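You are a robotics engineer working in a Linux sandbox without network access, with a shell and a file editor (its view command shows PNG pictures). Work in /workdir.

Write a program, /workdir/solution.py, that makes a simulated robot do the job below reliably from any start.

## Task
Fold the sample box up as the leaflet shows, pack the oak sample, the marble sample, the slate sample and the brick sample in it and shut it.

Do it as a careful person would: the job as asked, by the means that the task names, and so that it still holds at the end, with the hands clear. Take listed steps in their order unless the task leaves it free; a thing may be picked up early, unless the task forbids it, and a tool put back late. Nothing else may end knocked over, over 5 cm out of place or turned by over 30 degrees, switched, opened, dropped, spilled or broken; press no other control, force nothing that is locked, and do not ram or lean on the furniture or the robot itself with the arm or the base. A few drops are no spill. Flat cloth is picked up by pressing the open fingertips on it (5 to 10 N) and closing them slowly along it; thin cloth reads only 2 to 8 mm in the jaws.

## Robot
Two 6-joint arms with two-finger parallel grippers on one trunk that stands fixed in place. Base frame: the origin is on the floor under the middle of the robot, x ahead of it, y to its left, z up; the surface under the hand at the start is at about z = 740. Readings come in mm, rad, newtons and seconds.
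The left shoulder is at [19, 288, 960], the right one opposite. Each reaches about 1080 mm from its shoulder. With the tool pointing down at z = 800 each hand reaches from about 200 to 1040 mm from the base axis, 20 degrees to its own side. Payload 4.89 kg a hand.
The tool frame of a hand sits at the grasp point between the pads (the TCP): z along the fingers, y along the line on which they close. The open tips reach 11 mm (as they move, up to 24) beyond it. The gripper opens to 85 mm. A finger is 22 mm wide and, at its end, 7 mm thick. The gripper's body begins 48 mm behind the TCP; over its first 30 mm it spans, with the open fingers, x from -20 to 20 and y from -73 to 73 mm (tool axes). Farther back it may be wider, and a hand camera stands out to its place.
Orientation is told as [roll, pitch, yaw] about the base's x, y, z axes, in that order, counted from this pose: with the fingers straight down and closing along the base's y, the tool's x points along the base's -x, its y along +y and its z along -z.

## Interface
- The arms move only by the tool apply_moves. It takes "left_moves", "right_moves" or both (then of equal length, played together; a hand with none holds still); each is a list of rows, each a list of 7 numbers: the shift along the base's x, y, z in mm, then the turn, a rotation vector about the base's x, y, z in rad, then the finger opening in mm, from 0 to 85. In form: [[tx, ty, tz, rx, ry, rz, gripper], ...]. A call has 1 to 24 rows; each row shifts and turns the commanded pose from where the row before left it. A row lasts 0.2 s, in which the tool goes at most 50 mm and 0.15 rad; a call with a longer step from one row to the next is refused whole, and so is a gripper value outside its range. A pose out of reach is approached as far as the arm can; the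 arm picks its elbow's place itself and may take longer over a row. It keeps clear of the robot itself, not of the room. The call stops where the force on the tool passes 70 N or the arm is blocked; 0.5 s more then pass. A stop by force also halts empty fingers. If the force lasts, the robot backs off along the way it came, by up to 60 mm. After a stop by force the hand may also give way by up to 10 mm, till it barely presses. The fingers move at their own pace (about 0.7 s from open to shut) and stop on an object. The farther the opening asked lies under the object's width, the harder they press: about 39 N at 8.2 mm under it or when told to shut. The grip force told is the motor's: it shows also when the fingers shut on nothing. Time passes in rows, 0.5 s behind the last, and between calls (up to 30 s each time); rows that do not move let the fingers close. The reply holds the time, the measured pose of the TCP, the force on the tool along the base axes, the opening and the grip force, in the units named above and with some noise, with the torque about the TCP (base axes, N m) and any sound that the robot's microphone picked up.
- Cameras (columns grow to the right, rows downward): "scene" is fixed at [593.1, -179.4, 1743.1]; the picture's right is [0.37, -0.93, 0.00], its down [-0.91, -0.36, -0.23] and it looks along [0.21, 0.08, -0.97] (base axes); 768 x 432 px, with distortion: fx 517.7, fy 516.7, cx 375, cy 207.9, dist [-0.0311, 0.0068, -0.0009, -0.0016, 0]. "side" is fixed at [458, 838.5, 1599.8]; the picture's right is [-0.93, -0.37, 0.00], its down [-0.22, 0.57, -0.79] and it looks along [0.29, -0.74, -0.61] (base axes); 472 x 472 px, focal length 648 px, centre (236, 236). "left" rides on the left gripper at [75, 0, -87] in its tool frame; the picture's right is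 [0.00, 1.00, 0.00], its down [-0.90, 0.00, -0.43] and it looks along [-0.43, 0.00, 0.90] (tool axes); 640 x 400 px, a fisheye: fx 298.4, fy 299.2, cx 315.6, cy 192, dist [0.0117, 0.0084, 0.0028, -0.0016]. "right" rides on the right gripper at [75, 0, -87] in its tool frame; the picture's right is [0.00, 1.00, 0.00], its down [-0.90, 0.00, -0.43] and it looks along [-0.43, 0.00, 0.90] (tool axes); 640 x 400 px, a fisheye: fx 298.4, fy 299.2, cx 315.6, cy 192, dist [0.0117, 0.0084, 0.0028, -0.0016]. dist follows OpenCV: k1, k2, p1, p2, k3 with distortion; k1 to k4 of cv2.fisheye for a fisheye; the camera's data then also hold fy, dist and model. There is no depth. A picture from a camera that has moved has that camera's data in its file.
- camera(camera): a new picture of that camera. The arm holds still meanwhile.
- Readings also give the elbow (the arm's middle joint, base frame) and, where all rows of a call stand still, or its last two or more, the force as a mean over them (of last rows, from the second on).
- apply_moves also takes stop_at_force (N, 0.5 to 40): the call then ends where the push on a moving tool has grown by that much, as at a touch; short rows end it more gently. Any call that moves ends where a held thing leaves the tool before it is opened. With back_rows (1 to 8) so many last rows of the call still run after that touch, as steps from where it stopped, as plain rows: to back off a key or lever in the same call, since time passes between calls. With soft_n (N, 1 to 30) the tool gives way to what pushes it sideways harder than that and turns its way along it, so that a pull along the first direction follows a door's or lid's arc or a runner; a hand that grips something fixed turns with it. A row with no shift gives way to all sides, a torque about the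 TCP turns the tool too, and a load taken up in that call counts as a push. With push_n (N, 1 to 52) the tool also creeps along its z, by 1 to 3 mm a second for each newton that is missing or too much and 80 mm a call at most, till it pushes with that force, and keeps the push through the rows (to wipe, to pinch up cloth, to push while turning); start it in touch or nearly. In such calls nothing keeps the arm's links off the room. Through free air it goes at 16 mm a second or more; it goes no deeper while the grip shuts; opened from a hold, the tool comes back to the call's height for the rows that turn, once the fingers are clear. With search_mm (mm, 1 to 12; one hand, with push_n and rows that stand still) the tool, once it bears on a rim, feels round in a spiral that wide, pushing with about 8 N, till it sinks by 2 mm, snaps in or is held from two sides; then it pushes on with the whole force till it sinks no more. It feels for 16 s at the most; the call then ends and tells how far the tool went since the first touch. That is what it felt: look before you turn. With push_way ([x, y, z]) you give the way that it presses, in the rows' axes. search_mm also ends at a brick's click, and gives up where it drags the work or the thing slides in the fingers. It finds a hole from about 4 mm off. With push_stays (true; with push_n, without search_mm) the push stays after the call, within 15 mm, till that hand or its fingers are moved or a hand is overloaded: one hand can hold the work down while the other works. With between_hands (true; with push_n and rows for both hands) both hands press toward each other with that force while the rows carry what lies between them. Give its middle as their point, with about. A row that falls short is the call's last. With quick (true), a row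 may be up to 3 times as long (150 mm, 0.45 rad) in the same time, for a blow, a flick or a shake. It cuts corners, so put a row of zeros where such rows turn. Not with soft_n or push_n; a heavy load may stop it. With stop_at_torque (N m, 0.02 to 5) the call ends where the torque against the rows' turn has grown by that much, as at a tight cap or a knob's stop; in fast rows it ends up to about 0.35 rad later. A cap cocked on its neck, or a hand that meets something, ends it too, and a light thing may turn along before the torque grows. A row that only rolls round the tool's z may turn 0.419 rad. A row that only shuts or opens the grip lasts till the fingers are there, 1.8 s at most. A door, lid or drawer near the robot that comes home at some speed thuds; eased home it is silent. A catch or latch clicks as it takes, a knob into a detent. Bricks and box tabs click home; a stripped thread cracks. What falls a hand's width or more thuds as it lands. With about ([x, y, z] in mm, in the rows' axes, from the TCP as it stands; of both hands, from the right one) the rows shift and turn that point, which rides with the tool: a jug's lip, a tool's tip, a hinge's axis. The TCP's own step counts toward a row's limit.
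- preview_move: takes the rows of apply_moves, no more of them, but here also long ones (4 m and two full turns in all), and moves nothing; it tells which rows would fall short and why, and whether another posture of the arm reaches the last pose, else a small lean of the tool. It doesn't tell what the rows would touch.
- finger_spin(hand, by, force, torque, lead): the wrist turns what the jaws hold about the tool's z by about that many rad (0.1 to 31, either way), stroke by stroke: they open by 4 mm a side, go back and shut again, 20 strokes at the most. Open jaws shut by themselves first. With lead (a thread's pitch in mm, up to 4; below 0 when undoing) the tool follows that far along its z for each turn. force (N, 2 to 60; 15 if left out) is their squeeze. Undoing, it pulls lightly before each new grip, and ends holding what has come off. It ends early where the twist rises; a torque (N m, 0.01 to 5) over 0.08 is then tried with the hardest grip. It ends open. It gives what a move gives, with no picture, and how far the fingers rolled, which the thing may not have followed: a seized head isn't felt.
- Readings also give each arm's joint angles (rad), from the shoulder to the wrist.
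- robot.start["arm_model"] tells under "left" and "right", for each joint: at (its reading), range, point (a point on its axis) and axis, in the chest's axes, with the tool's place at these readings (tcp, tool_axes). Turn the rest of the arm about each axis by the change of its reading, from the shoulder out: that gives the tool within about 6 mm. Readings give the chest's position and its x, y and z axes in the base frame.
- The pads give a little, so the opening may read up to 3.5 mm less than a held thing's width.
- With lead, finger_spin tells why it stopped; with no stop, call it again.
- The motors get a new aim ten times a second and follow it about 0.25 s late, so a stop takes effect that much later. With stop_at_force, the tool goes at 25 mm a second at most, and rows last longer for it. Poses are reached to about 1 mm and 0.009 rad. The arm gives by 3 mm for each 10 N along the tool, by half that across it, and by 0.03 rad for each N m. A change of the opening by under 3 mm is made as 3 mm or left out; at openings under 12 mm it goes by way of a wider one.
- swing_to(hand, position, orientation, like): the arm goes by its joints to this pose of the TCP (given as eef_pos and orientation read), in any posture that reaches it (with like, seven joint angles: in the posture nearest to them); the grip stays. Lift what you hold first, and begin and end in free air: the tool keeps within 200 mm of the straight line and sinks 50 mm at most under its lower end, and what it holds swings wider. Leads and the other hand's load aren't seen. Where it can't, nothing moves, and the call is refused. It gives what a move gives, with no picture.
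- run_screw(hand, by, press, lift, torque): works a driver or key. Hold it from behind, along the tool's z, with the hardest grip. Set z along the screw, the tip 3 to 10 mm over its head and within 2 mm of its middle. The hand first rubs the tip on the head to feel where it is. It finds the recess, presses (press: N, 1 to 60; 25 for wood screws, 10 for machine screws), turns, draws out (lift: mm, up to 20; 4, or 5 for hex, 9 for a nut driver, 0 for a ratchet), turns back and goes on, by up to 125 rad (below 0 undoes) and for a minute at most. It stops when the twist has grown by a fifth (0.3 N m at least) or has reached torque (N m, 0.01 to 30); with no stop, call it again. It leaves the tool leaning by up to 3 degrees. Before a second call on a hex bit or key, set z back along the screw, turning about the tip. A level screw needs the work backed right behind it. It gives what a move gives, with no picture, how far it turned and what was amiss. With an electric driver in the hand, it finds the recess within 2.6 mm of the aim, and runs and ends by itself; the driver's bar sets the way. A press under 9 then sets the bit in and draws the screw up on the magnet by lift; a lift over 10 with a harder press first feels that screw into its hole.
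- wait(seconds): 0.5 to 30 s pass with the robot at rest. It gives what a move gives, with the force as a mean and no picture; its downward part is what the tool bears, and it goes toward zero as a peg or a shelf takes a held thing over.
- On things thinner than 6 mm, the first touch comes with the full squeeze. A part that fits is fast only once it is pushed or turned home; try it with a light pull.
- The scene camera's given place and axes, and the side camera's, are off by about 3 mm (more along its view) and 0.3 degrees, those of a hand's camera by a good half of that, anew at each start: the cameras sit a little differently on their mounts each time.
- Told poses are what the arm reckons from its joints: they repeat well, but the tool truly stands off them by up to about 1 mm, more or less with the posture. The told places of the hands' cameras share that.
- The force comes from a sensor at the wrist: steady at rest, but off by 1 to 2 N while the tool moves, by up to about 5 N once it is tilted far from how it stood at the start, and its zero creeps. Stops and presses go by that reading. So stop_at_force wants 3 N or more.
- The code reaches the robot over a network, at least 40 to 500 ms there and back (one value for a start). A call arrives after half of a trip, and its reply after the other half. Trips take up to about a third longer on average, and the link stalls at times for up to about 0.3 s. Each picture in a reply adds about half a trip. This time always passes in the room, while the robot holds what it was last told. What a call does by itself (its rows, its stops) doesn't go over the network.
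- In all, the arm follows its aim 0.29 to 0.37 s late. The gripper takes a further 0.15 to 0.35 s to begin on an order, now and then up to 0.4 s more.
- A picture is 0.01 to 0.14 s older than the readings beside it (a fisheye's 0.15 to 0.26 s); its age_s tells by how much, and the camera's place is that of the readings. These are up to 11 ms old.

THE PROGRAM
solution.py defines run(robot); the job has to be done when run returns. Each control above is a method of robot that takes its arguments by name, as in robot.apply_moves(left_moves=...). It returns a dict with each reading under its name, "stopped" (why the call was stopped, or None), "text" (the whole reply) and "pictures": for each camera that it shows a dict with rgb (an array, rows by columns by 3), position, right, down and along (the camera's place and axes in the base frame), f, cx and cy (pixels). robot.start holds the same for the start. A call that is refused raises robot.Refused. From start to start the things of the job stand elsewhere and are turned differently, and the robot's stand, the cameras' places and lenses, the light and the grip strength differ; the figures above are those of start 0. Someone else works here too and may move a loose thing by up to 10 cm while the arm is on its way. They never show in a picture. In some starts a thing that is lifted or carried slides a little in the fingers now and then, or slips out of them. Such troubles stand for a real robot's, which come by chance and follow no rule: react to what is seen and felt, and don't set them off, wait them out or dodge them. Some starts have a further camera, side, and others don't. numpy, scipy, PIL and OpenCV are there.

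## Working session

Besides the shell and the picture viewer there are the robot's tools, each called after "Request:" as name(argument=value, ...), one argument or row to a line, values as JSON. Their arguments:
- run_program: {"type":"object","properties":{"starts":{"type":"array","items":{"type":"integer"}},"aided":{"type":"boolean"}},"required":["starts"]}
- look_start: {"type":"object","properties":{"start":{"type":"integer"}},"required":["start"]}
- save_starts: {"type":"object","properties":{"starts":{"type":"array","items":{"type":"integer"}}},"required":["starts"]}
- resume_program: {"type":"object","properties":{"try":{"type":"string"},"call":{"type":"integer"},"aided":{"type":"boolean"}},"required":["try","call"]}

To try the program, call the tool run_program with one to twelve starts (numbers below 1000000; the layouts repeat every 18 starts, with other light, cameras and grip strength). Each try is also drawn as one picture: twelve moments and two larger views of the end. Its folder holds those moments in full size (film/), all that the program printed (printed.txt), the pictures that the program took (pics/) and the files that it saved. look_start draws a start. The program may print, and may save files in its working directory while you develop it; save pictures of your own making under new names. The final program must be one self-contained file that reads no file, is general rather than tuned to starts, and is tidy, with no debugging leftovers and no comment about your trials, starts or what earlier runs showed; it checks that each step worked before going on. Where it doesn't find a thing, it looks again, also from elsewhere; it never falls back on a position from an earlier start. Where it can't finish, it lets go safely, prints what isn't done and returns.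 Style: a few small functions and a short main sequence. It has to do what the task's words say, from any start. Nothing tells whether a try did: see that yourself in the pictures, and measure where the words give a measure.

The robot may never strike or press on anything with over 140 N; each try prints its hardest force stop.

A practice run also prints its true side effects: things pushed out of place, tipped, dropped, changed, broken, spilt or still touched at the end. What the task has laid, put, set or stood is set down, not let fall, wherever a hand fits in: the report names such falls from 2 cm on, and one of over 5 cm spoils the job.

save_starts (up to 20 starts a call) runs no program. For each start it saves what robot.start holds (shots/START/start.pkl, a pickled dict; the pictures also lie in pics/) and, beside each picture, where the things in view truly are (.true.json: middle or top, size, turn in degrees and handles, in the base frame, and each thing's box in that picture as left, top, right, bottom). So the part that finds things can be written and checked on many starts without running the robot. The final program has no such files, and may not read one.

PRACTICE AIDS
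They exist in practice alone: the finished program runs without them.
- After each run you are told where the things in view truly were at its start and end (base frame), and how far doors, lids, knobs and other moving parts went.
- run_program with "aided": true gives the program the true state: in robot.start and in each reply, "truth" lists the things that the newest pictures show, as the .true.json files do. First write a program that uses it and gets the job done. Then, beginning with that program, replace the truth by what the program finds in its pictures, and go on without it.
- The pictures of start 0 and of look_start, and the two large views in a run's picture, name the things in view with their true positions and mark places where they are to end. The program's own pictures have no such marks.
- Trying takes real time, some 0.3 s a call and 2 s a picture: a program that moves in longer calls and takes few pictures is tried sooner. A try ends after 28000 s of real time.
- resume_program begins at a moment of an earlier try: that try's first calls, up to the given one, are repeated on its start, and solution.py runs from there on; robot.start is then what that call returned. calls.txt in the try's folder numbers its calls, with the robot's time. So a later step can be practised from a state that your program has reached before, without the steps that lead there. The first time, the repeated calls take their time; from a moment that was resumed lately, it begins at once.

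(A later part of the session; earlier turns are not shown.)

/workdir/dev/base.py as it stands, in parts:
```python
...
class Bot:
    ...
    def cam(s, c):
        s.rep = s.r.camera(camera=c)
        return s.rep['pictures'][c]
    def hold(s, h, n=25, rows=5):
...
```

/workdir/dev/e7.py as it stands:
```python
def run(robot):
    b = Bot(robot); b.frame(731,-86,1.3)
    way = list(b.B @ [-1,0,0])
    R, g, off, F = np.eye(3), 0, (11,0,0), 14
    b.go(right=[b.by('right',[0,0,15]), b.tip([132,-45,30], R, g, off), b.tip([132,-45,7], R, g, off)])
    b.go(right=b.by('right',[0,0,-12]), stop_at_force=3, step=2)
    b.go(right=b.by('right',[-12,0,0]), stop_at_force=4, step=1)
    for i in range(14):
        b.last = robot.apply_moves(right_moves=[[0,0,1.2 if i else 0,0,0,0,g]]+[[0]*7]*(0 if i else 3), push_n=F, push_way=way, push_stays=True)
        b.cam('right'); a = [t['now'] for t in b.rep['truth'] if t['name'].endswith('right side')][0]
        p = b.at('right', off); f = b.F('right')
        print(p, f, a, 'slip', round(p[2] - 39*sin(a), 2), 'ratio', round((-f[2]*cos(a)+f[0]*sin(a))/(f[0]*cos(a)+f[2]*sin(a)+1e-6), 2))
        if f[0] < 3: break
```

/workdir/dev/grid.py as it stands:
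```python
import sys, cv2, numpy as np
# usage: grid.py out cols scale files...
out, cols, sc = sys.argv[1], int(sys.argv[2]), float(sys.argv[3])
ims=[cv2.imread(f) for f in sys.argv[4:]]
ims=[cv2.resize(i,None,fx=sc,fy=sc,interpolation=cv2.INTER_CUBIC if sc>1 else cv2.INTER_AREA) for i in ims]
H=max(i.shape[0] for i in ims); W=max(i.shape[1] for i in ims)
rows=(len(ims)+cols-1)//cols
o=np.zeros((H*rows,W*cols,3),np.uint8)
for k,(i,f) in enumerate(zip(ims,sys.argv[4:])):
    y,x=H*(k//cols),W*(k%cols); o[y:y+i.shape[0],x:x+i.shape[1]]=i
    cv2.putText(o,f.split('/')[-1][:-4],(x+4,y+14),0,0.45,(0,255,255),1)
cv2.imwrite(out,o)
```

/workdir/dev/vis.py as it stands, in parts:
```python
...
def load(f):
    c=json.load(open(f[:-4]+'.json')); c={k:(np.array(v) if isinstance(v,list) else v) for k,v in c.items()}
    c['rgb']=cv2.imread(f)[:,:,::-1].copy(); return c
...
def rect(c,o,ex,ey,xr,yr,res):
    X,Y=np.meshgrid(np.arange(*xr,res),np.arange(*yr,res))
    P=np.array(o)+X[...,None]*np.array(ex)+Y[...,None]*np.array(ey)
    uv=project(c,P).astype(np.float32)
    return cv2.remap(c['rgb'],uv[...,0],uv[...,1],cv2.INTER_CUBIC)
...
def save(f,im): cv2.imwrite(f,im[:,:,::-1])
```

View /workdir/start0/pics/000_scene.png

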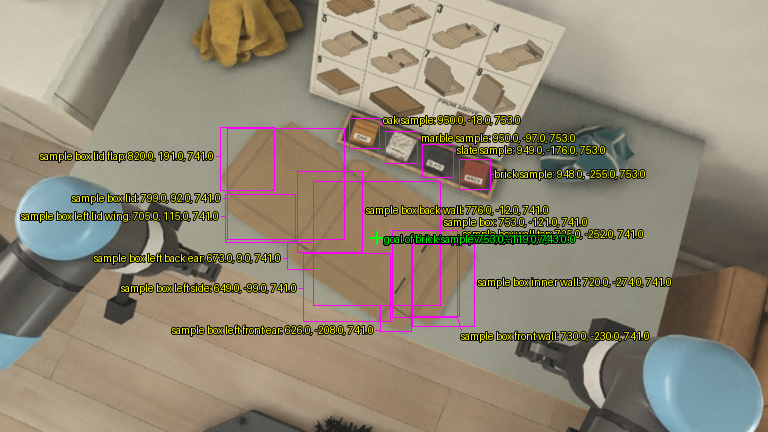

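```bash
cd /workdir && for r in 018 019 020 021 022 023 024 025 026 027; do echo "=== $r"; sed -n '/^def run/,$p' runs/${r}_start0/solution.py; cat runs/${r}_start0/printed.txt | sed -e 's/Lbear/Lb/g; s/Rbear/Rb/g; s/Lfear/Lf/g; s/Rfear/Rf/g' | cut -c1-200; done
```

```text
=== 018
def run(robot):
    b = Bot(robot); b.ang('F', upd=True)
    crease(b)
    [653.0, -81.0, 741.0] -1.0 0 fwall 50, Lb -19, Lf 87, Lside 85, Rb -12, Rf 86, Rside 83
wall 122.6  |F [   0.2 -106.1   71.1] F[-1.8 -1.7 -0.7] g0.0
    [653.0, -81.0, 741.0] -1.0 0 fwall 84, inner wall 2, Lb -19, Lf 88, Lside 85, Rb -12, Rf 88, Rside 83, wall top 3
135 124.4  |F [  0.3 -72.   68.5] F[-1.8 -5.2  1.3] g0.0
    [653.0, -81.0, 741.0] -1.0 0 fwall 92, inner wall 13, Lb -19, Lf 113, Lside 84, Rb -12, Rf 106, Rside 82, wall top 26
180 126.2  |F [  0.5 -56.2  48. ] F[-2.5 -5.7  7.3] g0.0
    [653.0, -81.0, 741.0] -1.0 0 fwall 92, inner wall 14, Lb -19, Lf 114, Lside 84, Rb -12, Rf 107, Rside 83, wall top 66
200 127.8  |F [  0.6 -55.6  42.1] F[-4.6 -3.7 14.3] g0.0
    [653.0, -81.0, 741.0] -1.0 0 fwall 92, inner wall 32, Lb -19, Lf 111, Lside 84, Rb -12, Rf 106, Rside 84, wall top 62
220 129.4  |F [  0.7 -56.8  38.6] F[-5.4 -4.4 24.2] g0.0
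    [653.0, -81.0, 741.0] -1.0 0 fwall 92, inner wall 48, Lb -19, Lf 110, Lside 85, Rb -12, Rf 104, Rside 84, wall top 54
held 135.5  |F [  0.6 -56.1  29.5] F[ 0.1 -0.1  4.5] g0.0
    [653.0, -81.0, 741.0] -1.0 0 fwall 53, inner wall 28, Lb -19, Lf 87, Lside 88, Rb -12, Rf 86, Rside 86, wall top 36
=== 019
def run(robot):
    b = Bot(robot); b.ang('F', upd=True)
    roll(b)
    [653.0, -81.0, 741.0] -1.0 0 fwall 53, inner wall 28, Lb -19, Lf 87, Lside 88, Rb -12, Rf 86, Rside 86, wall top 36
wall 141.3  |F [  0.5 -90.6  52.3] F[-2.4 -1.7  0.4] g41.7
    [653.0, -81.0, 741.0] -1.0 0 fwall 77, inner wall 30, Lb -19, Lf 88, Lside 88, Rb -12, Rf 88, Rside 86, wall top 41
180 143.1  |F [  0.7 -78.1  32.1] F[-1.5 -0.4  2.9] g42.0
    [653.0, -81.0, 741.0] -1.0 0 fwall 83, inner wall 43, Lb -19, Lf 89, Lside 88, Rb -12, Rf 88, Rside 86, wall top 58
   !! ['stopped in row 6 (right hand): the held thing left the tool; the commanded pose is now the measured one']
30 145.9 ['stopped in row 6 (right hand): the held thing left the tool; the commanded pose is now the measured one'] |F [  0.3 -78.1  27.2] F[ 0.  -0.3  3.1] g32.4
    [653.0, -81.0, 741.0] -1.0 0 fwall 89, inner wall 49, Lb -19, Lf 89, Lside 88, Rb -12, Rf 92, Rside 86, wall top 68
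54 148.1  |F [  0.3 -81.6  18.9] F[-0.2 -0.1  6.2] g25.2
    [653.0, -81.0, 741.0] -1.0 0 fwall 87, inner wall 58, Lb -19, Lf 89, Lside 88, Rb -12, Rf 89, Rside 88, wall top 85
78 150.0  |F [  0.5 -85.5  16.7] F[-2.1  2.1  8.9] g17.1
    [653.0, -81.0, 741.0] -1.0 0 fwall 88, inner wall 75, Lb -19, Lf 89, Lside 88, Rb -12, Rf 89, Rside 88, wall top 87
90 151.6  |F [  0.6 -85.6  16.7] F[-1.5  3.9  9.8] g17.1
    [653.0, -81.0, 741.0] -1.0 0 fwall 88, inner wall 75, Lb -19, Lf 89, Lside 88, Rb -12, Rf 89, Rside 88, wall top 87
pinch 153.7  |F [  0.6 -85.8  16.9] F[-1.9  2.7 12.6] g16.8
    [653.0, -81.0, 741.0] 0.0 0 fwall 88, inner wall 77, Lb -19, Lf 89, Lside 88, Rb -12, Rf 89, Rside 88, wall top 86
=== 020
def run(robot):
    b = Bot(robot); b.cmd['F'] = (*b.cmd['F'][:2], 3); b.ang('F', upd=True)
    for dz in (3,2,2):
        b.go(F=[b.by('F',[0,0,dz])]*3); b.show(dz, 'F'); b.ang('F')
    b.go(F=[b.cmd['F']]*8, push_n=20, push_way=[0,0,-1]); b.show('push', 'F'); b.ang('F')
    b.go(F=[b.by('F',[0,0,0],30)]*3); b.up('F', 70); b.ang('F')
    [653.0, -81.0, 741.0] 0.0 0 fwall 88, inner wall 77, Lb -19, Lf 89, Lside 88, Rb -12, Rside 88, wall top 86
3 155.5  |F [ -1.  -85.9  16.8] F[0.1 3.9 5. ] g16.5
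    [653.0, -81.0, 741.0] 0.0 0 fwall 88, inner wall 81, Lb -19, Lf 89, Lside 88, Rb -12, Rside 88, wall top 83
2 157.3  |F [ -0.9 -86.6  16.9] F[-1.3  3.2  1.6] g15.3
    [653.0, -81.0, 741.0] 0.0 0 fwall 88, inner wall 88, Lb -19, Lf 89, Lside 88, Rb -12, Rside 88, wall top 79
2 159.7  |F [ -1.3 -88.9  17.6] F[-2.2 -1.7 -1.2] g9.6
    [653.0, -82.0, 741.0] -1.0 0 fwall 90, inner wall 109, Lb -19, Lf 90, Lside 88, Rb -12, Rside 88, wall top 71
push 162.6  |F [ -1.2 -88.9  17.6] F[-7.9 -3.2 19.6] g9.3
    [653.0, -81.0, 741.0] 0.0 0 fwall 90, inner wall 109, Lb -19, Lf 90, Lside 88, Rb -12, Rside 88, wall top 71
    [653.0, -81.0, 741.0] 0.0 0 fwall 90, inner wall 107, Lb -19, Lf 90, Lside 88, Rb -12, Rside 88, wall top 72
=== 021
def run(robot):
    b = Bot(robot); b.ang('F', upd=True)
    b.go(F=[b.tip([0,-88,70], Rx(0)), b.tip([0,-88,47], Rx(0))], sync=True); b.ang('F')
    for n in (10, 25, 40):
        b.go(F=[b.cmd['F']]*6, push_n=n, push_way=[0,0,-1]); b.show(n, 'F'); b.ang('F')
    print(b.last['text'][-900:])
    b.up('F', 30); b.ang('F')
    b.go(F=b.tip([30,-30,60], Rz(-90) @ Ry(-10))); b.ang('F')
    [653.0, -81.0, 741.0] 0.0 0 fwall 90, inner wall 107, Lb -19, Lf 90, Lside 88, Rb -12, Rside 88, wall top 72
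    [653.0, -81.0, 741.0] 0.0 0 fwall 90, inner wall 107, Lb -19, Lf 90, Lside 88, Rb -12, Rside 88, wall top 72
   !! ['heard: click, click']
10 171.2 ['heard: click, click'] |F [ -0.3 -87.7  42. ] F[-3.9 -1.8  9.5] g0.0
    [653.0, -82.0, 741.0] 0.0 0 fwall 90, inner wall 98, Lb -19, Lf 90, Lside 88, Rb -12, Rside 88, wall top 81
25 173.6  |F [ -0.2 -87.6  41.5] F[-5.9  0.2 24.2] g0.0
    [653.0, -82.0, 741.0] 0.0 0 fwall 90, inner wall 95, Lb -19, Lf 90, Lside 89, Rb -12, Rside 88, wall top 84
40 176.0  |F [  0.3 -86.9  40.8] F[-10.9  -1.5  39.7] g0.0
    [653.0, -82.0, 741.0] 0.0 0 fwall 91, inner wall 89, Lb -19, Lf 90, Lside 89, Rb -12, Rside 89, wall top 90
clock: 176.0
left_eef_pos: [662.4, -27.7, 764.9]
left_orientation: [-0.448, -0.012, -0.013]
left_ft_force: [3.3, 0.1, 29.9]
left_mean force: [3.35, -0.3, 29.08]
left_still pressing with: 30
left_torque: [-0.1, 0.16, 0.03]
left_opening: 0.0
left_finger_force: 31.4
left_joint angles: [0.323, 0.82, 0.0, 1.559, 2.536, 1.148, 0.34]
left_elbow: [353.0, 315.2, 1250.0]
right_eef_pos: [653.3, -167.9, 805.0]
right_orientation: [0.002, 0.0, 0.002]
right_ft_force: [-10.9, -1.5, 39.7]
right_mean force: [-10.09, -0.5, 37.2]
right_torque: [-0.04, 0.27, 0.03]
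right_opening: 0.0
right_finger_force: 29.1
right_joint angles: [0.19, 0.604, 0.0, 1.705, 2.309, 1.569, 0.19]
right_elbow: [296.1, -366.9, 1310.2]
right joints allow a turn about the tool's z of: [2.793, -3.142]
chest position: [-1.4, 0.2, 960.1]
chest axes: [[1.0, 0.0, 0.0017], [0.0, 1.0, -0.0003], [-0.0017, 0.0003, 1.0]]
    [653.0, -82.0, 741.0] 0.0 0 fwall 89, inner wall 89, Lb -19, Lf 90, Lside 89, Rb -12, Rside 89, wall top 90
    [653.0, -82.0, 741.0] 0.0 0 fwall 89, inner wall 89, Lb -19, Lf 90, Lside 89, Rb -12, Rf 90, Rside 89, wall top 90
=== 022
def run(robot):
    b = Bot(robot); b.ang('F', upd=True)
    b.go(K=[b.by('K',[0,0,70]), holder(b,'K',0,130,90)], sync=True)
    hold_at(b, 'F', 5, -40, 30)
    ear(b, 'K', 1); ear(b, 'K', -1); back_wall(b)
    [653.0, -82.0, 741.0] 0.0 0 fwall 89, inner wall 89, Lb -19, Lf 90, Lside 89, Rb -12, Rside 89, wall top 90
    [653.0, -81.0, 742.0] 0.0 0 fwall 89, inner wall 84, Lf 90, Lside 90, Rb 89, Rf 90, Rside 90, wall top 95
    [653.0, -81.0, 742.0] 0.0 0 fwall 89, inner wall 84, Lb 88, Lside 90, Rb 89, Rside 90, wall top 95
under 215.8  |K [-102.4  195.7  -22.1] F[-4.7 -0.7 -0.9] g0.0
30 217.7  |K [-103.   189.7   34.1] F[-4.5  0.1 -2.5] g0.0
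    [653.0, -82.0, 748.0] 0.0 4 bwall 14, fwall 89, inner wall 84, Lb 88, Lwing 3, Lside 90, lid 8, Rb 89, Rside 90, wall top 95
60 219.9  |K [-100.6  156.3   80.7] F[-5.4  0.6 -2.8] g0.0
    [654.0, -82.0, 748.0] -1.0 4 bwall 48, fwall 89, inner wall 84, Lb 88, Lwing 4, Lside 90, lid 9, Rb 89, Rside 90, wall top 95
96 222.1  |K [-98.1  94.3 104.2] F[-4.2  0.4 -1.4] g0.0
    [654.0, -82.0, 746.0] -1.0 3 bwall 88, fwall 89, inner wall 84, Lb 89, Lwing 3, Lside 90, lid 8, Rb 89, Rside 90, wall top 95
    [654.0, -82.0, 742.0] 0.0 0 bwall 40, fwall 89, inner wall 84, Lb 88, Lwing 2, Lside 90, Rb 89, Rside 90, wall top 95
=== 023
def run(robot):
    b = Bot(robot); b.ang('F', upd=True)
    b.go(K=[b.by('K',[0,0,70]), holder(b,'K',0,130,90)], sync=True)
    hold_front(b)
    ear(b, 'K', 1); ear(b, 'K', -1); back_wall(b)
    b.go(K=b.tip([-160,260,200], Ry(-30)))
    wing(b, -1); wing(b, 1)
    [653.0, -82.0, 741.0] 0.0 0 fwall 89, inner wall 89, Lb -19, Lf 90, Lside 89, Rb -12, Rside 89, wall top 90
    [653.0, -81.0, 741.0] 0.0 0 fwall 89, inner wall 89, Lf 90, Lside 89, Rb 87, Rf 90, Rside 89, wall top 90
    [653.0, -81.0, 741.0] 0.0 0 fwall 89, inner wall 89, Lb 88, Lside 89, Rb 87, Rside 89, wall top 90
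under 218.6  |K [-103.   196.   -20.5] F[-4.3 -0.7 -1.4] g0.0
30 220.4  |K [-103.2  189.4   34.2] F[-4.8 -0.8 -3.3] g0.0
    [653.0, -81.0, 741.0] 0.0 0 bwall 24, fwall 89, inner wall 89, Lb 88, Lwing 3, Lside 89, lid 9, Rb 87, Rside 89, wall top 90
60 222.6  |K [-100.6  155.5   81. ] F[-4.4  0.9 -2.7] g0.0
    [653.0, -81.0, 741.0] 0.0 0 bwall 57, fwall 89, inner wall 89, Lb 88, Lwing 3, Lside 89, lid 9, Rb 87, Rside 89, wall top 90
96 224.8  |K [-97.6  94.4 104.8] F[-4.1  1.5 -1.3] g0.0
    [653.0, -81.0, 741.0] 0.0 0 bwall 91, fwall 89, inner wall 89, Lb 90, Lwing 3, Lside 89, lid 9, Rb 90, Rside 89, wall top 90
    [654.0, -81.0, 741.0] 0.0 0 bwall 41, fwall 89, inner wall 89, Lb 88, Lwing 2, Lside 89, Rb 87, Rside 89, wall top 90
pinch 243.3  |K [-102.4  222.7  115.7] F[-0.6 -1.2 -1. ] g2.7
    [654.0, -81.0, 741.0] 0.0 0 fwall 89, inner wall 89, Lb 88, Lside 89, Rb 87, Rside 89, wall top 90
twist 253.8  |K [-73.7 210.1 129.6] F[ 2.1 -2.3 -3.5] g3.3
    [653.0, -81.0, 741.0] 0.0 0 fwall 89, inner wall 89, Lf 90, Lwing 114, Lside 89, Rf 90, Rside 89, wall top 90
    [654.0, -81.0, 741.0] 0.0 0 bwall 40, fwall 89, inner wall 89, Lb 88, Lwing 66, Lside 89, Rb 87, Rside 89, wall top 90
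pinch 265.2  |K [103.1 225.8 113.5] F[ 1.2 -0.6 -2.9] g2.7
    [654.0, -81.0, 741.0] 0.0 0 fwall 89, inner wall 89, Lb 88, Lside 89, Rb 87, Rside 89, wall top 90
twist 275.6  |K [ 74.1 213.9 128.1] F[ 1.7 -0.2  0. ] g3.3
    [654.0, -81.0, 741.0] 0.0 0 fwall 89, inner wall 89, Lb 88, Lside 89, Rb 87, Rwing 115, Rside 89, wall top 90
    [654.0, -81.0, 741.0] 0.0 0 bwall 40, fwall 89, inner wall 89, Lb 88, Lside 89, Rb 87, Rwing 66, Rside 89, wall top 90
=== 024
def run(robot):
    b = Bot(robot); b.ang('K', 'scene', upd=True); b.T['lid'] = {'now': 0.5}
    flap(b)
    b.go(K=world(b, [560,300,1050], Ry(-10), 54), F=[b.by('F',[0,0,100]), world(b, [560,-300,980], Ry(-10), 54)], sync=True)
    b.ang(upd=True)
    for n, spot in (('brick',(28,-31)), ('slate',(28,35)), ('marble',(-28,-31)), ('oak',(-28,35))):
        t = b.T[n + ' sample']; pack(b, t['centre'][:2], (t['yaw'] + 45) % 90 - 45, spot)
    b.ang(upd=True)
    [654.0, -81.0, 741.0] 0.0 0 bwall 40, fwall 89, inner wall 89, Lb 88, Lf 90, Lside 89, Rb 87, Rside 89, wall top 90
pinch 286.9  |K [ -0.3 263.9 145.4] F[ 1.5 -0.6 -1.9] g2.7
twist 296.9  |K [  0.1 243.  143.9] F[-2.7  6.1  0.2] g2.7
    [654.0, -81.0, 741.0] 0.0 0 fwall 89, inner wall 89, Lf 90, Lwing 66, Lside 89, lid 1, lid flap 112, Rwing 66, Rside 89, wall top 90
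    [654.0, -81.0, 741.0] 0.0 0 fwall 89, inner wall 89, Lb 88, Lf 90, Lside 89, lid flap 65, Rb 87, Rf 90, Rside 89, wall top 90
    [653.0, -81.0, 741.0] 0.0 0 fwall 89, inner wall 89, Lf 90, Lwing 66, Lside 89, lid flap 65, Rf 90, Rwing 66, wall top 90
grip lean 10 316.3  |F [ 294.5 -173.     8.2] F[0.9 0.6 0.5] g48.0
above 322.4  |F [ 28.4 -30.8  14.1] F[0.8 0.3 0.1] g48.0
down 324.2  |F [ 28.5 -31.    6.6] F[0.7 0.4 1.2] g48.0
grip lean 10 336.4  |F [295.6 -94.7   8.1] F[0.9 0.  0.4] g48.0
above 342.8  |F [28.6 34.9 14.1] F[ 0.8  0.5 -0.4] g48.0
down 344.6  |F [28.6 35.1  6.4] F[0.7 0.6 0.7] g48.0
grip lean 16 357.1  |F [297.  -17.    9.2] F[1.2 0.2 0.1] g48.0
above 363.4  |F [-27.4 -32.3  15. ] F[ 1.1  0.4 -0.4] g48.0
down 365.2  |F [-27.  -32.1   7.1] F[1.  0.7 0.6] g48.0
grip lean 24 377.3  |F [297.   62.8  10.9] F[0.8 0.4 0.3] g48.0
above 383.6  |F [-27.2  34.5  16.3] F[1.3 0.7 0.8] g48.0
down 385.5  |F [-26.9  34.7   8.8] F[1.3 1.  1.1] g48.0
    [653.0, -81.0, 741.0] 0.0 0 fwall 89, inner wall 89, Lf 90, Lwing 66, Lside 89, lid flap 65, Rf 90, Rwing 66, wall top 90
=== 025
def run(robot):
    b = Bot(robot); b.ang(upd=True)
    tuck_wings(b)
    [653.0, -81.0, 741.0] 0.0 0 fwall 89, inner wall 89, Lb 88, Lwing 66, Lside 89, lid flap 65, Rwing 66, Rside 89, wall top 90
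in 396.3  |F [-90.5 204.7 117.7] F[-3.   0.4  1.3] g0.0 |K [ 91.4 203.3 119.7] F[ 6.7  0.8 -2. ] g0.0
    [653.0, -81.0, 742.0] 0.0 0 bwall 39, Lb 88, Lwing 96, Lside 89, lid flap 65, Rb 87, Rwing 97, Rside 89, wall top 90
lid 399.1  |F [-90.   57.5 157.5] F[-2.2  0.6  0.3] g0.0 |K [ 91.   55.8 160.2] F[ 4.9  1.3 -0.3] g0.0
    [653.0, -81.0, 741.0] 0.0 0 bwall 87, Lb 89, Lwing 97, Lside 89, lid 7, lid flap 65, Rb 89, Rwing 97, Rside 89, wall top 90
lid 401.3  |F [-90.4   1.6 123.6] F[-0.8  1.5  1.1] g0.0 |K [ 90.7   0.4 126.5] F[ 4.6  1.3 -1.7] g0.0
    [653.0, -81.0, 741.0] 0.0 0 bwall 91, fwall 89, inner wall 89, Lwing 96, Lside 89, lid 31, lid flap 65, Rb 90, Rwing 96, Rside 89, wall top 90
lid 403.7  |F [-89.9 -32.1  58. ] F[-1.3  0.4  1.3] g0.0 |K [ 90.9 -33.6  60.6] F[ 4.5  0.  -0.7] g0.0
    [653.0, -82.0, 741.0] 0.0 0 bwall 91, fwall 89, inner wall 89, Lwing 96, Lside 89, lid 64, lid flap 65, Rb 90, Rwing 96, Rside 89, wall top 90
    [653.0, -82.0, 741.0] 0.0 0 bwall 91, fwall 89, inner wall 89, Lwing 86, Lside 89, lid 64, lid flap 65, Rb 90, Rwing 86, Rside 89, wall top 90
=== 026
def run(robot):
    b = Bot(robot); b.ang(upd=True)
    tuck_flap(b)
    [653.0, -82.0, 741.0] 0.0 0 inner wall 89, Lb 90, Lwing 86, Lside 89, lid 64, lid flap 65, Rb 90, Rwing 86, Rside 89, wall top 90
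ready 416.3  |F [   0.4 -110.5   94.5] F[-1.2 -0.5  0. ] g0.0 |K [  0.1 105.5  23.9] F[ 0.1  0.5 -0.8] g0.0
in 419.4  |F [  0.7 -78.3  77. ] F[-1.3 -0.9  1.6] g0.0 |K [  0.1 105.7  24. ] F[ 0.2  0.8 -0.6] g0.0
    [653.0, -82.0, 741.0] 0.0 0 bwall 90, fwall 89, inner wall 89, Lb 90, Lwing 86, lid 57, lid flap 72, Rb 90, Rwing 86, wall top 90
down 422.0  |F [  0.2 -84.   52.9] F[-1.1  0.   0.3] g0.0 |K [  0.  105.6  24. ] F[ 0.4  0.8 -0.5] g0.0
    [653.0, -82.0, 741.0] 0.0 0 bwall 90, fwall 89, inner wall 89, Lb 90, Lwing 86, lid 57, lid flap 65, Rb 90, Rwing 86, wall top 90
down 423.8  |F [  0.6 -84.1  45. ] F[-0.8 -0.4  0.5] g0.0 |K [  0.  105.6  24. ] F[ 0.2  0.4 -0.3] g0.0
    [653.0, -82.0, 741.0] 0.0 0 bwall 90, fwall 89, inner wall 89, Lb 90, Lwing 86, lid 57, lid flap 65, Rb 90, Rwing 86, wall top 90
    [653.0, -82.0, 741.0] 0.0 0 bwall 90, fwall 89, inner wall 89, Lb 90, Lwing 86, lid 56, lid flap 65, Rb 90, Rwing 86, wall top 90
top 431.2  |F [  0.5 -65.8  44.7] F[-1.3 -0.2  0.3] g0.0 |K [  0.  105.8  24.1] F[ 0.   1.3 -0.4] g0.0
    [653.0, -88.0, 741.0] 0.0 0 bwall 80, fwall 89, inner wall 89, Lb 89, Lwing 66, Lside 89, lid 38, Rb 89, Rside 89, wall top 90
pressed 433.7  |F [  0.2 -66.   11.1] F[-0.8 -0.4  1.2] g0.0 |K [  0.  105.7  24.1] F[ 0.3  1.3 -0.5] g0.0
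    [653.0, -88.0, 741.0] 0.0 0 bwall 80, fwall 89, inner wall 89, Lb 89, Lwing 66, Lside 89, lid 38, Rb 89, Rside 89, wall top 90
    [653.0, -88.0, 741.0] 0.0 0 bwall 52, fwall 89, inner wall 89, Lb 88, Lwing 66, lid 33, lid flap 65, Rb 87, Rwing 66, wall top 90
=== 027
def run(robot):
    b = Bot(robot); b.ang(upd=True)
    tuck_flap(b)
    [653.0, -82.0, 741.0] 0.0 0 bwall 91, fwall 89, inner wall 89, Lwing 86, Lside 89, lid 64, lid flap 65, Rb 90, Rwing 86, Rside 89, wall top 90
ready 416.3  |F [  0.2 -55.7 147.9] F[-1.  -0.2  0.3] g0.0 |K [  0.1 105.1  24. ] F[ 0.6  1.4 -0.9] g0.0
lowered 419.6  |F [  0.2 -65.5  83.8] F[-1.  -0.5  1.7] g0.0 |K [  0.1 105.2  24.2] F[ 0.   0.6 -0.9] g0.0
    [653.0, -82.0, 741.0] 0.0 0 bwall 91, fwall 89, inner wall 89, Lwing 87, Lside 89, lid 76, lid flap 65, Rb 90, Rwing 87, Rside 89, wall top 90
    [653.0, -82.0, 741.0] 0.0 0 bwall 91, fwall 89, inner wall 89, Lwing 87, Lside 89, lid 76, lid flap 65, Rb 90, Rwing 87, Rside 89, wall top 90
in 425.4  |F [  0.7 -88.   69.4] F[-2.  -9.   2.5] g0.0 |K [  0.  107.4  23.9] F[ 0.3  6.4 -0.2] g0.0
    [654.0, -80.0, 741.0] 0.0 0 bwall 89, fwall 89, inner wall 89, Lwing 87, Lside 89, lid 78, lid flap 91, Rb 89, Rwing 87, Rside 89, wall top 90
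down 427.6  |F [  0.8 -88.7  56.5] F[-1.9 -9.2  2.6] g0.0 |K [  0.  107.8  23.9] F[ 0.4  7.7 -0.4] g0.0
    [654.0, -80.0, 741.0] 0.0 0 bwall 89, fwall 89, inner wall 89, Lwing 87, Lside 89, lid 83, lid flap 96, Rb 89, Rwing 87, Rside 89, wall top 90
down 429.7  |F [  0.8 -89.5  45.1] F[-1.6 -9.4  1.5] g0.0 |K [  0.  107.8  23.9] F[ 0.2  7.9 -0.1] g0.0
    [654.0, -80.0, 741.0] 0.0 0 bwall 89, fwall 89, inner wall 89, Lwing 87, Lside 89, lid 86, lid flap 96, Rb 89, Rwing 87, Rside 89, wall top 90
    [654.0, -82.0, 741.0] 0.0 0 bwall 89, fwall 89, inner wall 89, Lwing 87, Lside 89, lid 86, lid flap 91, Rb 89, Rwing 87, Rside 89, wall top 90
top 437.2  |F [  0.3 -55.5  46.4] F[-0.9 -0.3  2. ] g0.0 |K [ -0.1 105.2  24.2] F[ 0.2  0.6 -0.5] g0.0
    [654.0, -83.0, 741.0] 0.0 0 bwall 89, fwall 89, inner wall 89, Lwing 87, Lside 89, lid 90, lid flap 89, Rb 89, Rwing 87, Rside 89, wall top 90
pressed 439.0  |F [  0.2 -55.4  40.1] F[-1.2  0.1  3.4] g0.0 |K [ -0.1 105.2  24.2] F[ 0.3  0.5 -0.5] g0.0
    [654.0, -83.0, 741.0] 0.0 0 bwall 89, fwall 89, inner wall 89, Lwing 87, Lside 89, lid 93, lid flap 87, Rb 89, Rwing 87, Rside 89, wall top 90
    [654.0, -83.0, 741.0] 0.0 0 bwall 89, fwall 89, inner wall 89, Lwing 87, Lside 89, lid 93, lid flap 87, Rb 89, Rwing 87, Rside 89, wall top 90
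```

```bash
cd /workdir && ls runs/013_start0/pics runs/017_start0/pics runs/024_start0/pics | grep png | tr '\n' ' '; python3 dev/grid.py v/m.png 3 0.8 shots/0/pics/000_left.png shots/0/pics/000_right.png shots/3/pics/000_left.png shots/5/pics/000_right.png shots/9/pics/000_left.png shots/14/pics/000_left.png; python3 - <<'E'
import json
for s in (0,):
    t=json.load(open(f'/workdir/shots/{s}/pics/000_scene.true.json'))
    for x in t['things']: print({k:v for k,v in x.items() if k not in('box',)})
E
```

```text
000_left.png 000_right.png 000_scene.png 000_side.png 001_scene.png 007_scene.png 010_right.png 014_right.png 019_right.png 024_right.png 026_right.png 032_right.png 034_right.png 040_right.png 042_right.png 048_right.png 050_right.png 054_right.png 056_right.png 059_right.png 064_right.png 008_scene.png 012_right.png 015_right.png 020_right.png 024_right.png 027_right.png 033_right.png 036_right.png 042_right.png 045_right.png 052_right.png 059_right.png 064_right.png 068_right.png 188_left.png 189_scene.png 195_left.png 196_scene.png 199_left.png 200_scene.png 202_scene.png 204_right.png 214_right.png 224_right.png 234_right.png 243_scene.png {'name': 'sample box', 'centre': [753.0, -121.0, 741.0], 'size': [173.0, 183.0, 3.0], 'yaw': -12.0, 'tilt': 0, 'foot_top_z': [740.0, 743.0]}
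{'name': 'oak sample', 'centre': [950.0, -18.0, 753.0], 'size': [48.0, 48.0, 16.0], 'yaw': -87.0, 'tilt': 0, 'foot_top_z': [745.0, 761.0]}
{'name': 'sample box inside', 'top': [753.0, -119.0, 743.0], 'size': [146.0, 146.0], 'yaw': -12.0}
{'name': 'marble sample', 'centre': [950.0, -97.0, 753.0], 'size': [48.0, 48.0, 16.0], 'yaw': -94.0, 'tilt': 0, 'foot_top_z': [745.0, 761.0]}
{'name': 'slate sample', 'centre': [949.0, -176.0, 753.0], 'size': [48.0, 48.0, 16.0], 'yaw': -92.0, 'tilt': 0, 'foot_top_z': [745.0, 761.0]}
{'name': 'brick sample', 'centre': [948.0, -255.0, 753.0], 'size': [48.0, 48.0, 16.0], 'yaw': -85.0, 'tilt': 0, 'foot_top_z': [745.0, 761.0]}
{'name': 'sample box left lid wing', 'centre': [705.0, 115.0, 741.0], 'handles': [[698.0, 124.0, 741.0]], 'moves': 'turns', 'axis': [0.21, 0.98, 0.0], 'pivot': [719.0, 109.0, 741.0], 'now': 0.0, 'shut_open': [90.0, 0.0]}
{'name': 'sample box left back ear', 'centre': [673.0, 9.0, 741.0], 'handles': [[684.0, 24.0, 741.0]], 'moves': 'turns', 'axis': [0.98, -0.21, 0.0], 'pivot': [667.0, -12.0, 741.0], 'now': 0.0, 'shut_open': [90.0, 0.0]}
{'name': 'sample box lid', 'centre': [799.0, 92.0, 741.0], 'moves': 'turns', 'axis': [0.98, -0.21, 0.0], 'pivot': [780.0, 7.0, 741.0], 'now': 0.0, 'shut_open': [90.0, 0.0]}
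{'name': 'sample box left side', 'centre': [649.0, -99.0, 741.0], 'moves': 'turns', 'axis': [0.21, 0.98, 0.0], 'pivot': [668.0, -103.0, 741.0], 'now': 0.0, 'shut_open': [90.0, 0.0]}
{'name': 'sample box back wall', 'centre': [776.0, -12.0, 741.0], 'moves': 'turns', 'axis': [0.98, -0.21, 0.0], 'pivot': [772.0, -31.0, 741.0], 'now': -0.0, 'shut_open': [90.0, 0.0]}
{'name': 'sample box lid flap', 'centre': [820.0, 191.0, 741.0], 'handles': [[822.0, 198.0, 741.0]], 'moves': 'turns', 'axis': [0.98, -0.21, 0.0], 'pivot': [817.0, 176.0, 741.0], 'now': 0.0, 'shut_open': [90.0, 0.0]}
{'name': 'sample box inner wall', 'centre': [720.0, -274.0, 741.0], 'handles': [[718.0, -285.0, 741.0]], 'moves': 'turns', 'axis': [-0.98, 0.21, 0.0], 'pivot': [724.0, -255.0, 741.0], 'now': 0.0, 'shut_open': [90.0, 0.0]}
{'name': 'sample box wall top', 'centre': [725.0, -252.0, 741.0], 'moves': 'turns', 'axis': [-0.98, 0.21, 0.0], 'pivot': [726.0, -249.0, 741.0], 'now': 0.0, 'shut_open': [90.0, 0.0]}
{'name': 'sample box front wall', 'centre': [730.0, -230.0, 741.0], 'moves': 'turns', 'axis': [-0.98, 0.21, 0.0], 'pivot': [734.0, -210.0, 741.0], 'now': -0.0, 'shut_open': [90.0, 0.0]}
{'name': 'sample box left front ear', 'centre': [626.0, -208.0, 741.0], 'handles': [[630.0, -228.0, 741.0]], 'moves': 'turns', 'axis': [-0.98, 0.21, 0.0], 'pivot': [630.0, -185.0, 741.0], 'now': 0.0, 'shut_open': [90.0, 0.0]}
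```

View /workdir/v/m.png

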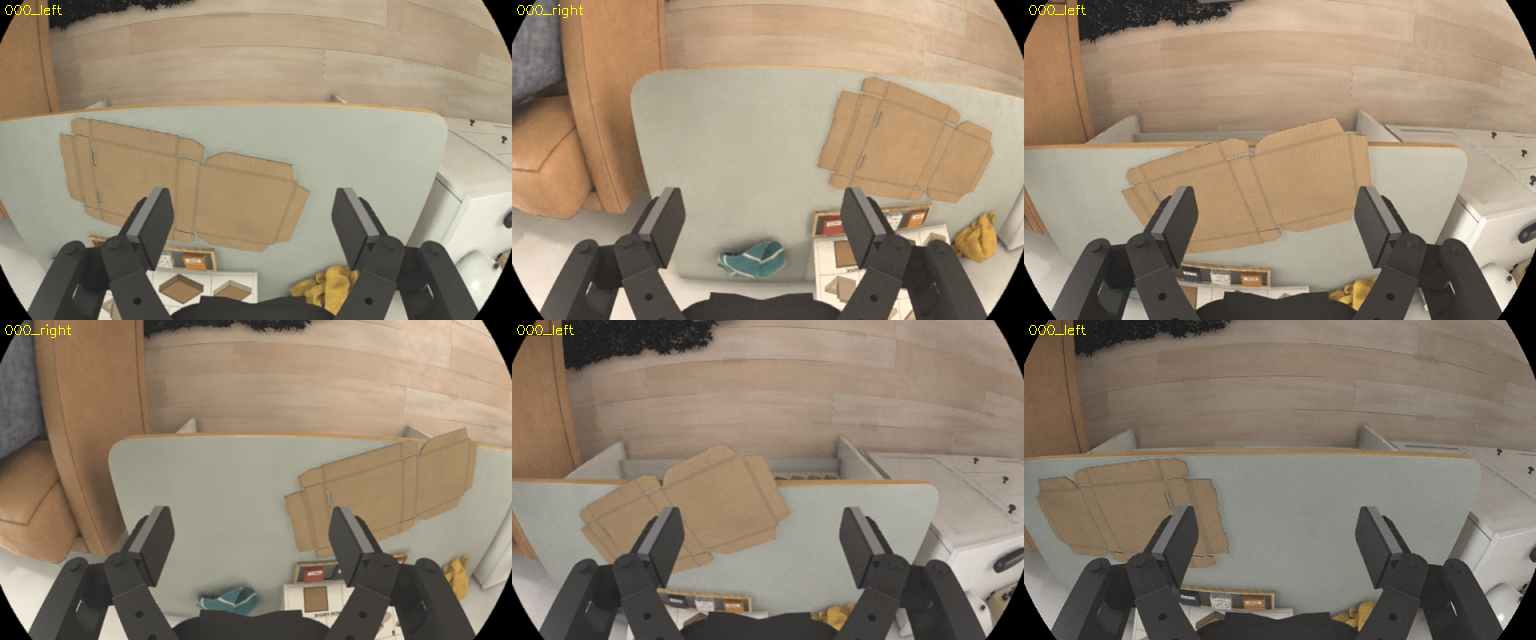

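```bash
cd /workdir && python3 dev/grid.py v/m.png 3 0.8 runs/017_start0/pics/{027,036,045,052,059,068}_right.png runs/024_start0/pics/{199_left,204_right,234_right}.png runs/024_start0/pics/{202,243}_scene.png runs/027_start0/pics/$(ls runs/027_start0/pics | grep scene.png | tail -1)
```

```text
(no output)
```

View /workdir/v/m.png

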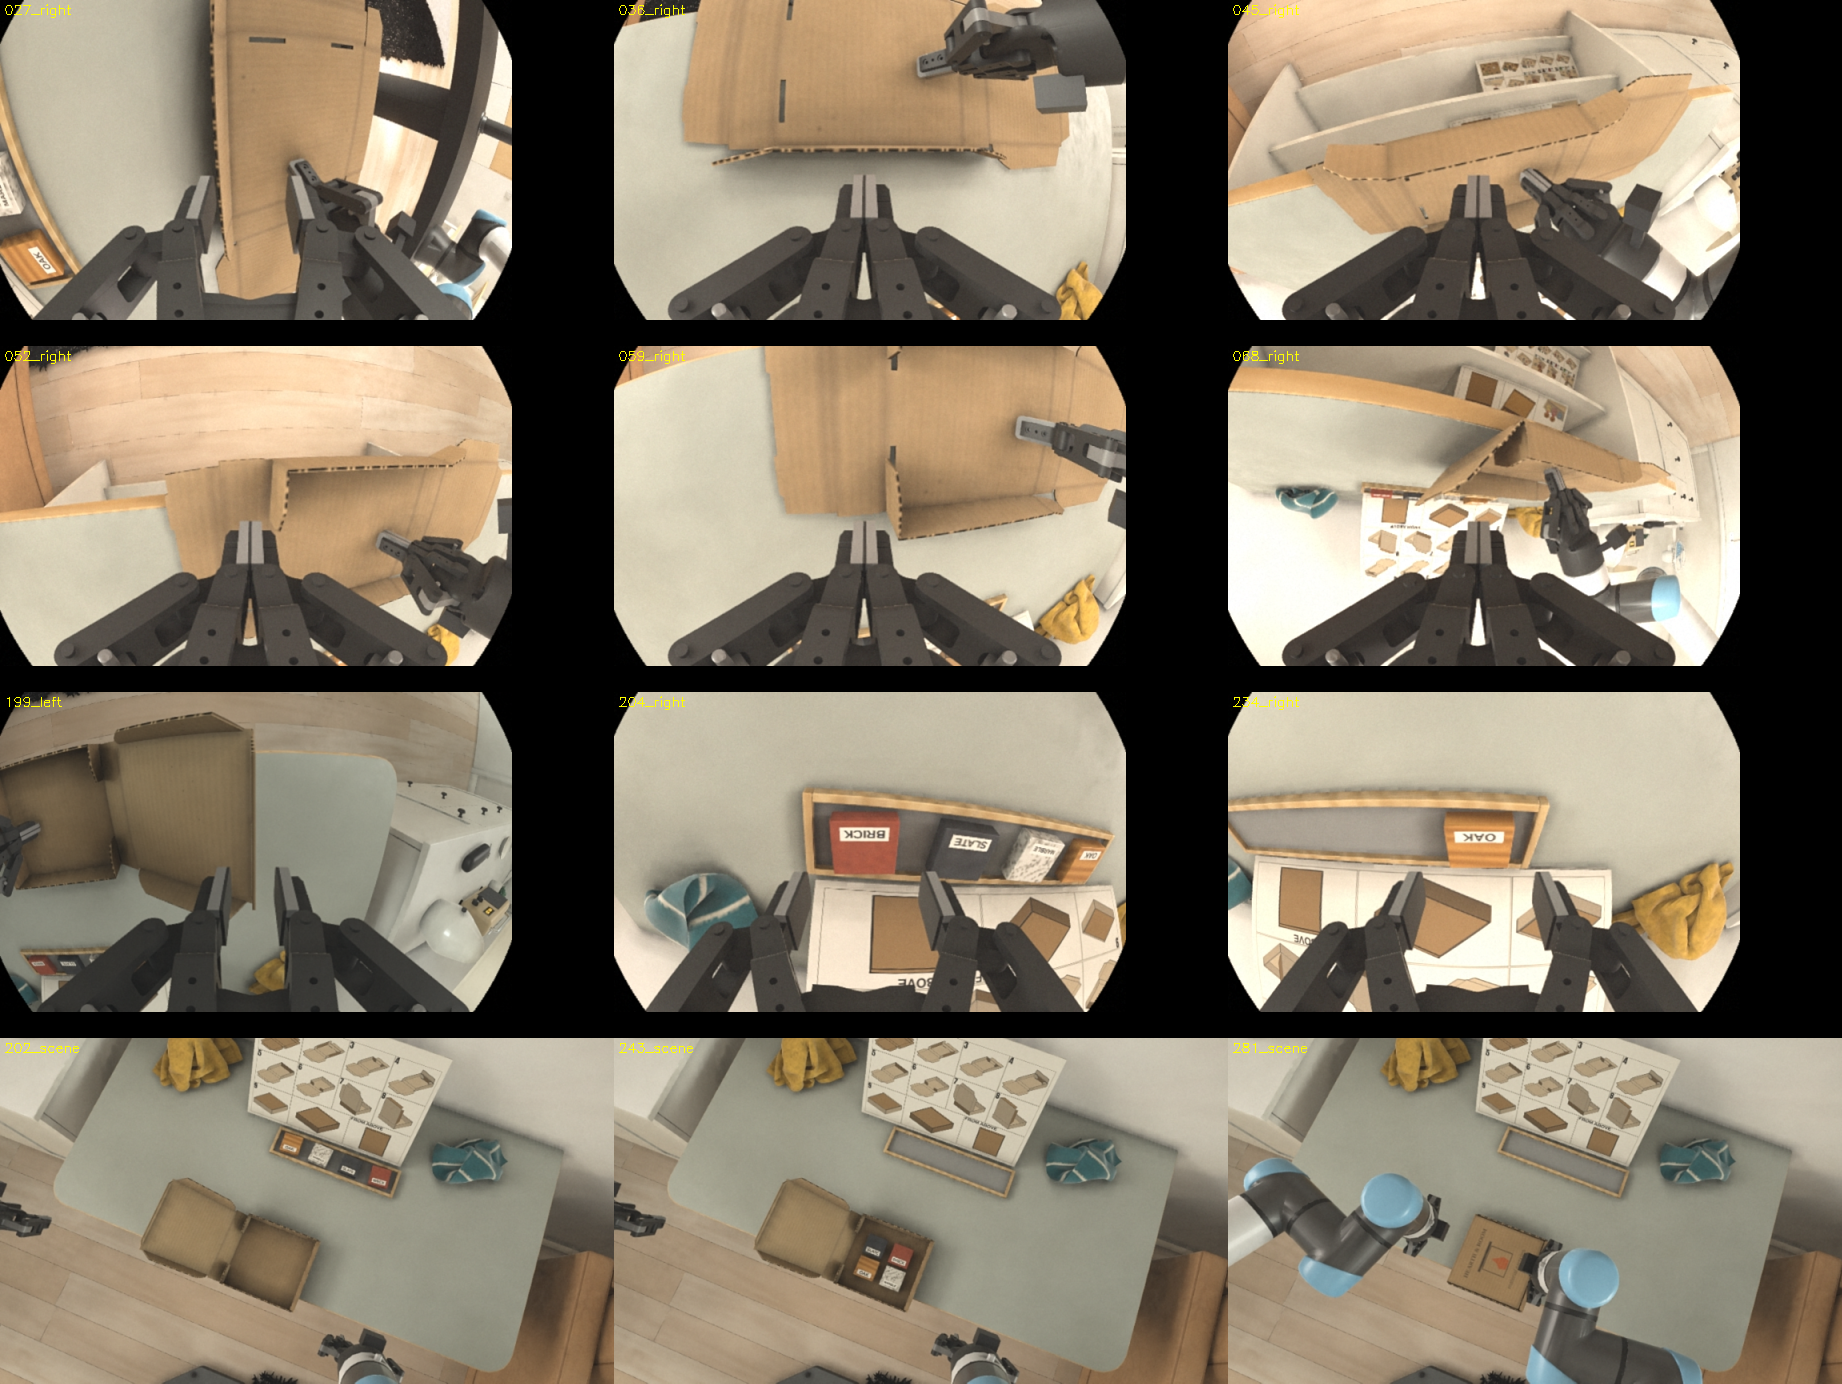

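```bash
cd /workdir && mkdir -p src && cat > src/a_head.py <<'E'
"""Fold a die-cut mailer box, pack four samples in it and shut it.

Lengths are in mm and angles in degrees. The box frame has its origin on the table under the middle of the
box's floor, x away from the robot and y toward the lid. The hand at the front wall's end is called F, the one
at the lid's end K. If the lid lies to the robot's right, the frame is mirrored and the hands swap parts.
"""
import cv2
import numpy as np
from scipy.optimize import minimize
from scipy.spatial.transform import Rotation

HALF = 1.35                          # half the thickness of the card
FLOOR_X, FLOOR_Y = 86.5, 91.5        # hinges of the sides and of the end walls
WALL, LID, LID_X = 39.1, 172.8, 82.3
SAMPLE, SAMPLE_HEIGHT, TRAY_FLOOR = 48, 16, 5
# log red/green, log blue/green and log green, each less the table's
SAMPLE_COLOURS = {'oak': (0.30, -0.35, -0.26), 'marble': (0.045, 0.0, 0.11),
                  'slate': (0.02, 0.05, -0.77), 'brick': (0.47, -0.10, -0.66)}
DOWN = np.diag([-1.0, 1.0, -1.0])    # the tool's axes with the fingers straight down
X, Y, Z = np.eye(3)


class Failed(Exception):
    """A step did not work."""


def sin(a):
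    return np.sin(np.radians(a))


def cos(a):
    return np.cos(np.radians(a))


def turn(axis, a):
    return cv2.Rodrigues(np.radians(a) * axis)[0]


def strip(y0, half0, y1, half1):
    return [(-half0, y0), (half0, y0), (half1, y1), (-half1, y1)]


def blank():
    """The panels of the flat blank: name -> parent, way outward from the hinge, outline starting on the hinge."""
    panels = {
        'floor': (None, Y, strip(-91.5, 86.5, 91.5, 86.5)),
        'front wall': ('floor', -Y, strip(-91.5, 86.5, -130.7, 86.5)),
        'wall top': ('front wall', -Y, strip(-130.7, 84, -137.4, 84)),
        'inner wall': ('wall top', -Y, strip(-137.4, 84, -174, 82)),
        'back wall': ('floor', Y, strip(91.5, 86.5, 130.6, 86.5)),
        'lid': ('back wall', Y, strip(130.6, 82.3, 303.4, 82.3)),
        'flap': ('lid', Y, strip(303.4, 78, 334, 66))}
    for where, s in (('far', 1), ('near', -1)):
        for name, parent, way, outline in (
                ('side', 'floor', s * X, [(86.5, -88), (125.5, -88), (125.5, 88), (86.5, 88)]),
                ('front ear', where + ' side', -Y, [(88.5, -88), (123.5, -88), (123.5, -120), (112, -137.5), (88.5, -137.5)]),
                ('back ear', where + ' side', Y, [(88.5, 88), (123.5, 88), (123.5, 113), (112, 133), (88.5, 133)]),
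                ('wing', 'lid', s * X, [(82.3, 135), (100, 146), (111.5, 168), (111.5, 283), (82.3, 293)])):
            panels[f'{where} {name}'] = (parent, way, [(s * x, y) for x, y in outline])
    return panels


PANELS = blank()
E
cat > dev/t1.py <<'E'
import sys, json, pickle, glob; sys.path.insert(0,'dev')
import vis, numpy as np, cv2
exec(open('src/a_head.py').read())
def truth_pose(things):
    T={t['name'].replace('sample box ',''):t for t in things}
    loc={'sample box':(0,0),'lid':(0,217),'back wall':(0,111.05),'lid flap':(0,318.7),'front wall':(0,-111.1),'wall top':(0,-134.05),'inner wall':(0,-155.7),'left side':(-106,0),'right side':(106,0)}
    piv={'lid':(0,130.6),'back wall':(0,91.5),'lid flap':(0,303.4),'front wall':(0,-91.5),'wall top':(0,-130.7),'inner wall':(0,-137.4),'left side':(-86.5,0),'right side':(86.5,0)}
    A=[];B=[]
    for n in T:
        if n in loc and (n=='sample box' or all(abs(t.get('now',0))<0.5 for t in things)): A.append(loc[n]);B.append(T[n]['centre'][:2])
        if n in piv and (n in('back wall','front wall','left side','right side') or all(abs(t.get('now',0))<0.5 for t in things)): A.append(piv[n]);B.append(T[n]['pivot'][:2])
    A=np.array(A,float)@[1,1j];B=np.array(B,float)@[1,1j]
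    r=np.sum((B-B.mean())*np.conj(A-A.mean())); r/=abs(r); o=B.mean()-r*A.mean()
    return np.array([o.real,o.imag,np.degrees(np.angle(r))])
if __name__=='__main__':
    ims=[]
    for s,c in ((0,'left'),(3,'left'),(14,'left'),(1,'left'),(2,'left'),(4,'left')):
        st=pickle.load(open(f'shots/{s}/start.pkl','rb')); cam=st['pictures'][c]
        th=sum([json.load(open(f))['things'] for f in glob.glob(f'shots/{s}/pics/*.true.json')],[])
        x,y,a=truth_pose(th); print(s,x,y,a, {k:type(v).__name__ for k,v in cam.items()} if s==0 else '')
        R=turn(Z,a); cam={k:(np.array(v) if isinstance(v,list) else v) for k,v in cam.items()}
        im=vis.rect(cam,[x,y,742.7],R[:,1],R[:,0],(-200,360),(-140,140),0.6)
        for n,(p,w,o) in PANELS.items():
            pts=(np.array(o)[:,::-1]-[-200,-140])/0.6
            cv2.polylines(im,[np.int32(pts*16)],True,(0,0,255),1,cv2.LINE_AA,4)
        ims.append(im)
    vis.save('v/m.png',np.vstack([np.hstack(ims[i:i+2]) for i in (0,2,4)]))
E
python3 dev/t1.py
```

```text
0 752.9954846816726 -120.86638843260657 -12.09613009014379 {'position': 'ndarray', 'right': 'ndarray', 'down': 'ndarray', 'along': 'ndarray', 'f': 'float', 'cx': 'float', 'cy': 'float', 'fy': 'float', 'dist': 'ndarray', 'model': 'str', 'age_s': 'float', 'rgb': 'ndarray'}
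3 731.5744938069098 85.09348768106886 15.844247596785904 
14 736.005789098796 -138.49554815593277 -175.1624530575861 
1 744.9899901769919 72.54682474846412 23.87756569271742 
2 731.1354716319948 -86.1757666429807 1.4577937863869792 
4 767.1293870570389 -77.11684856516528 5.919189180512683 
```

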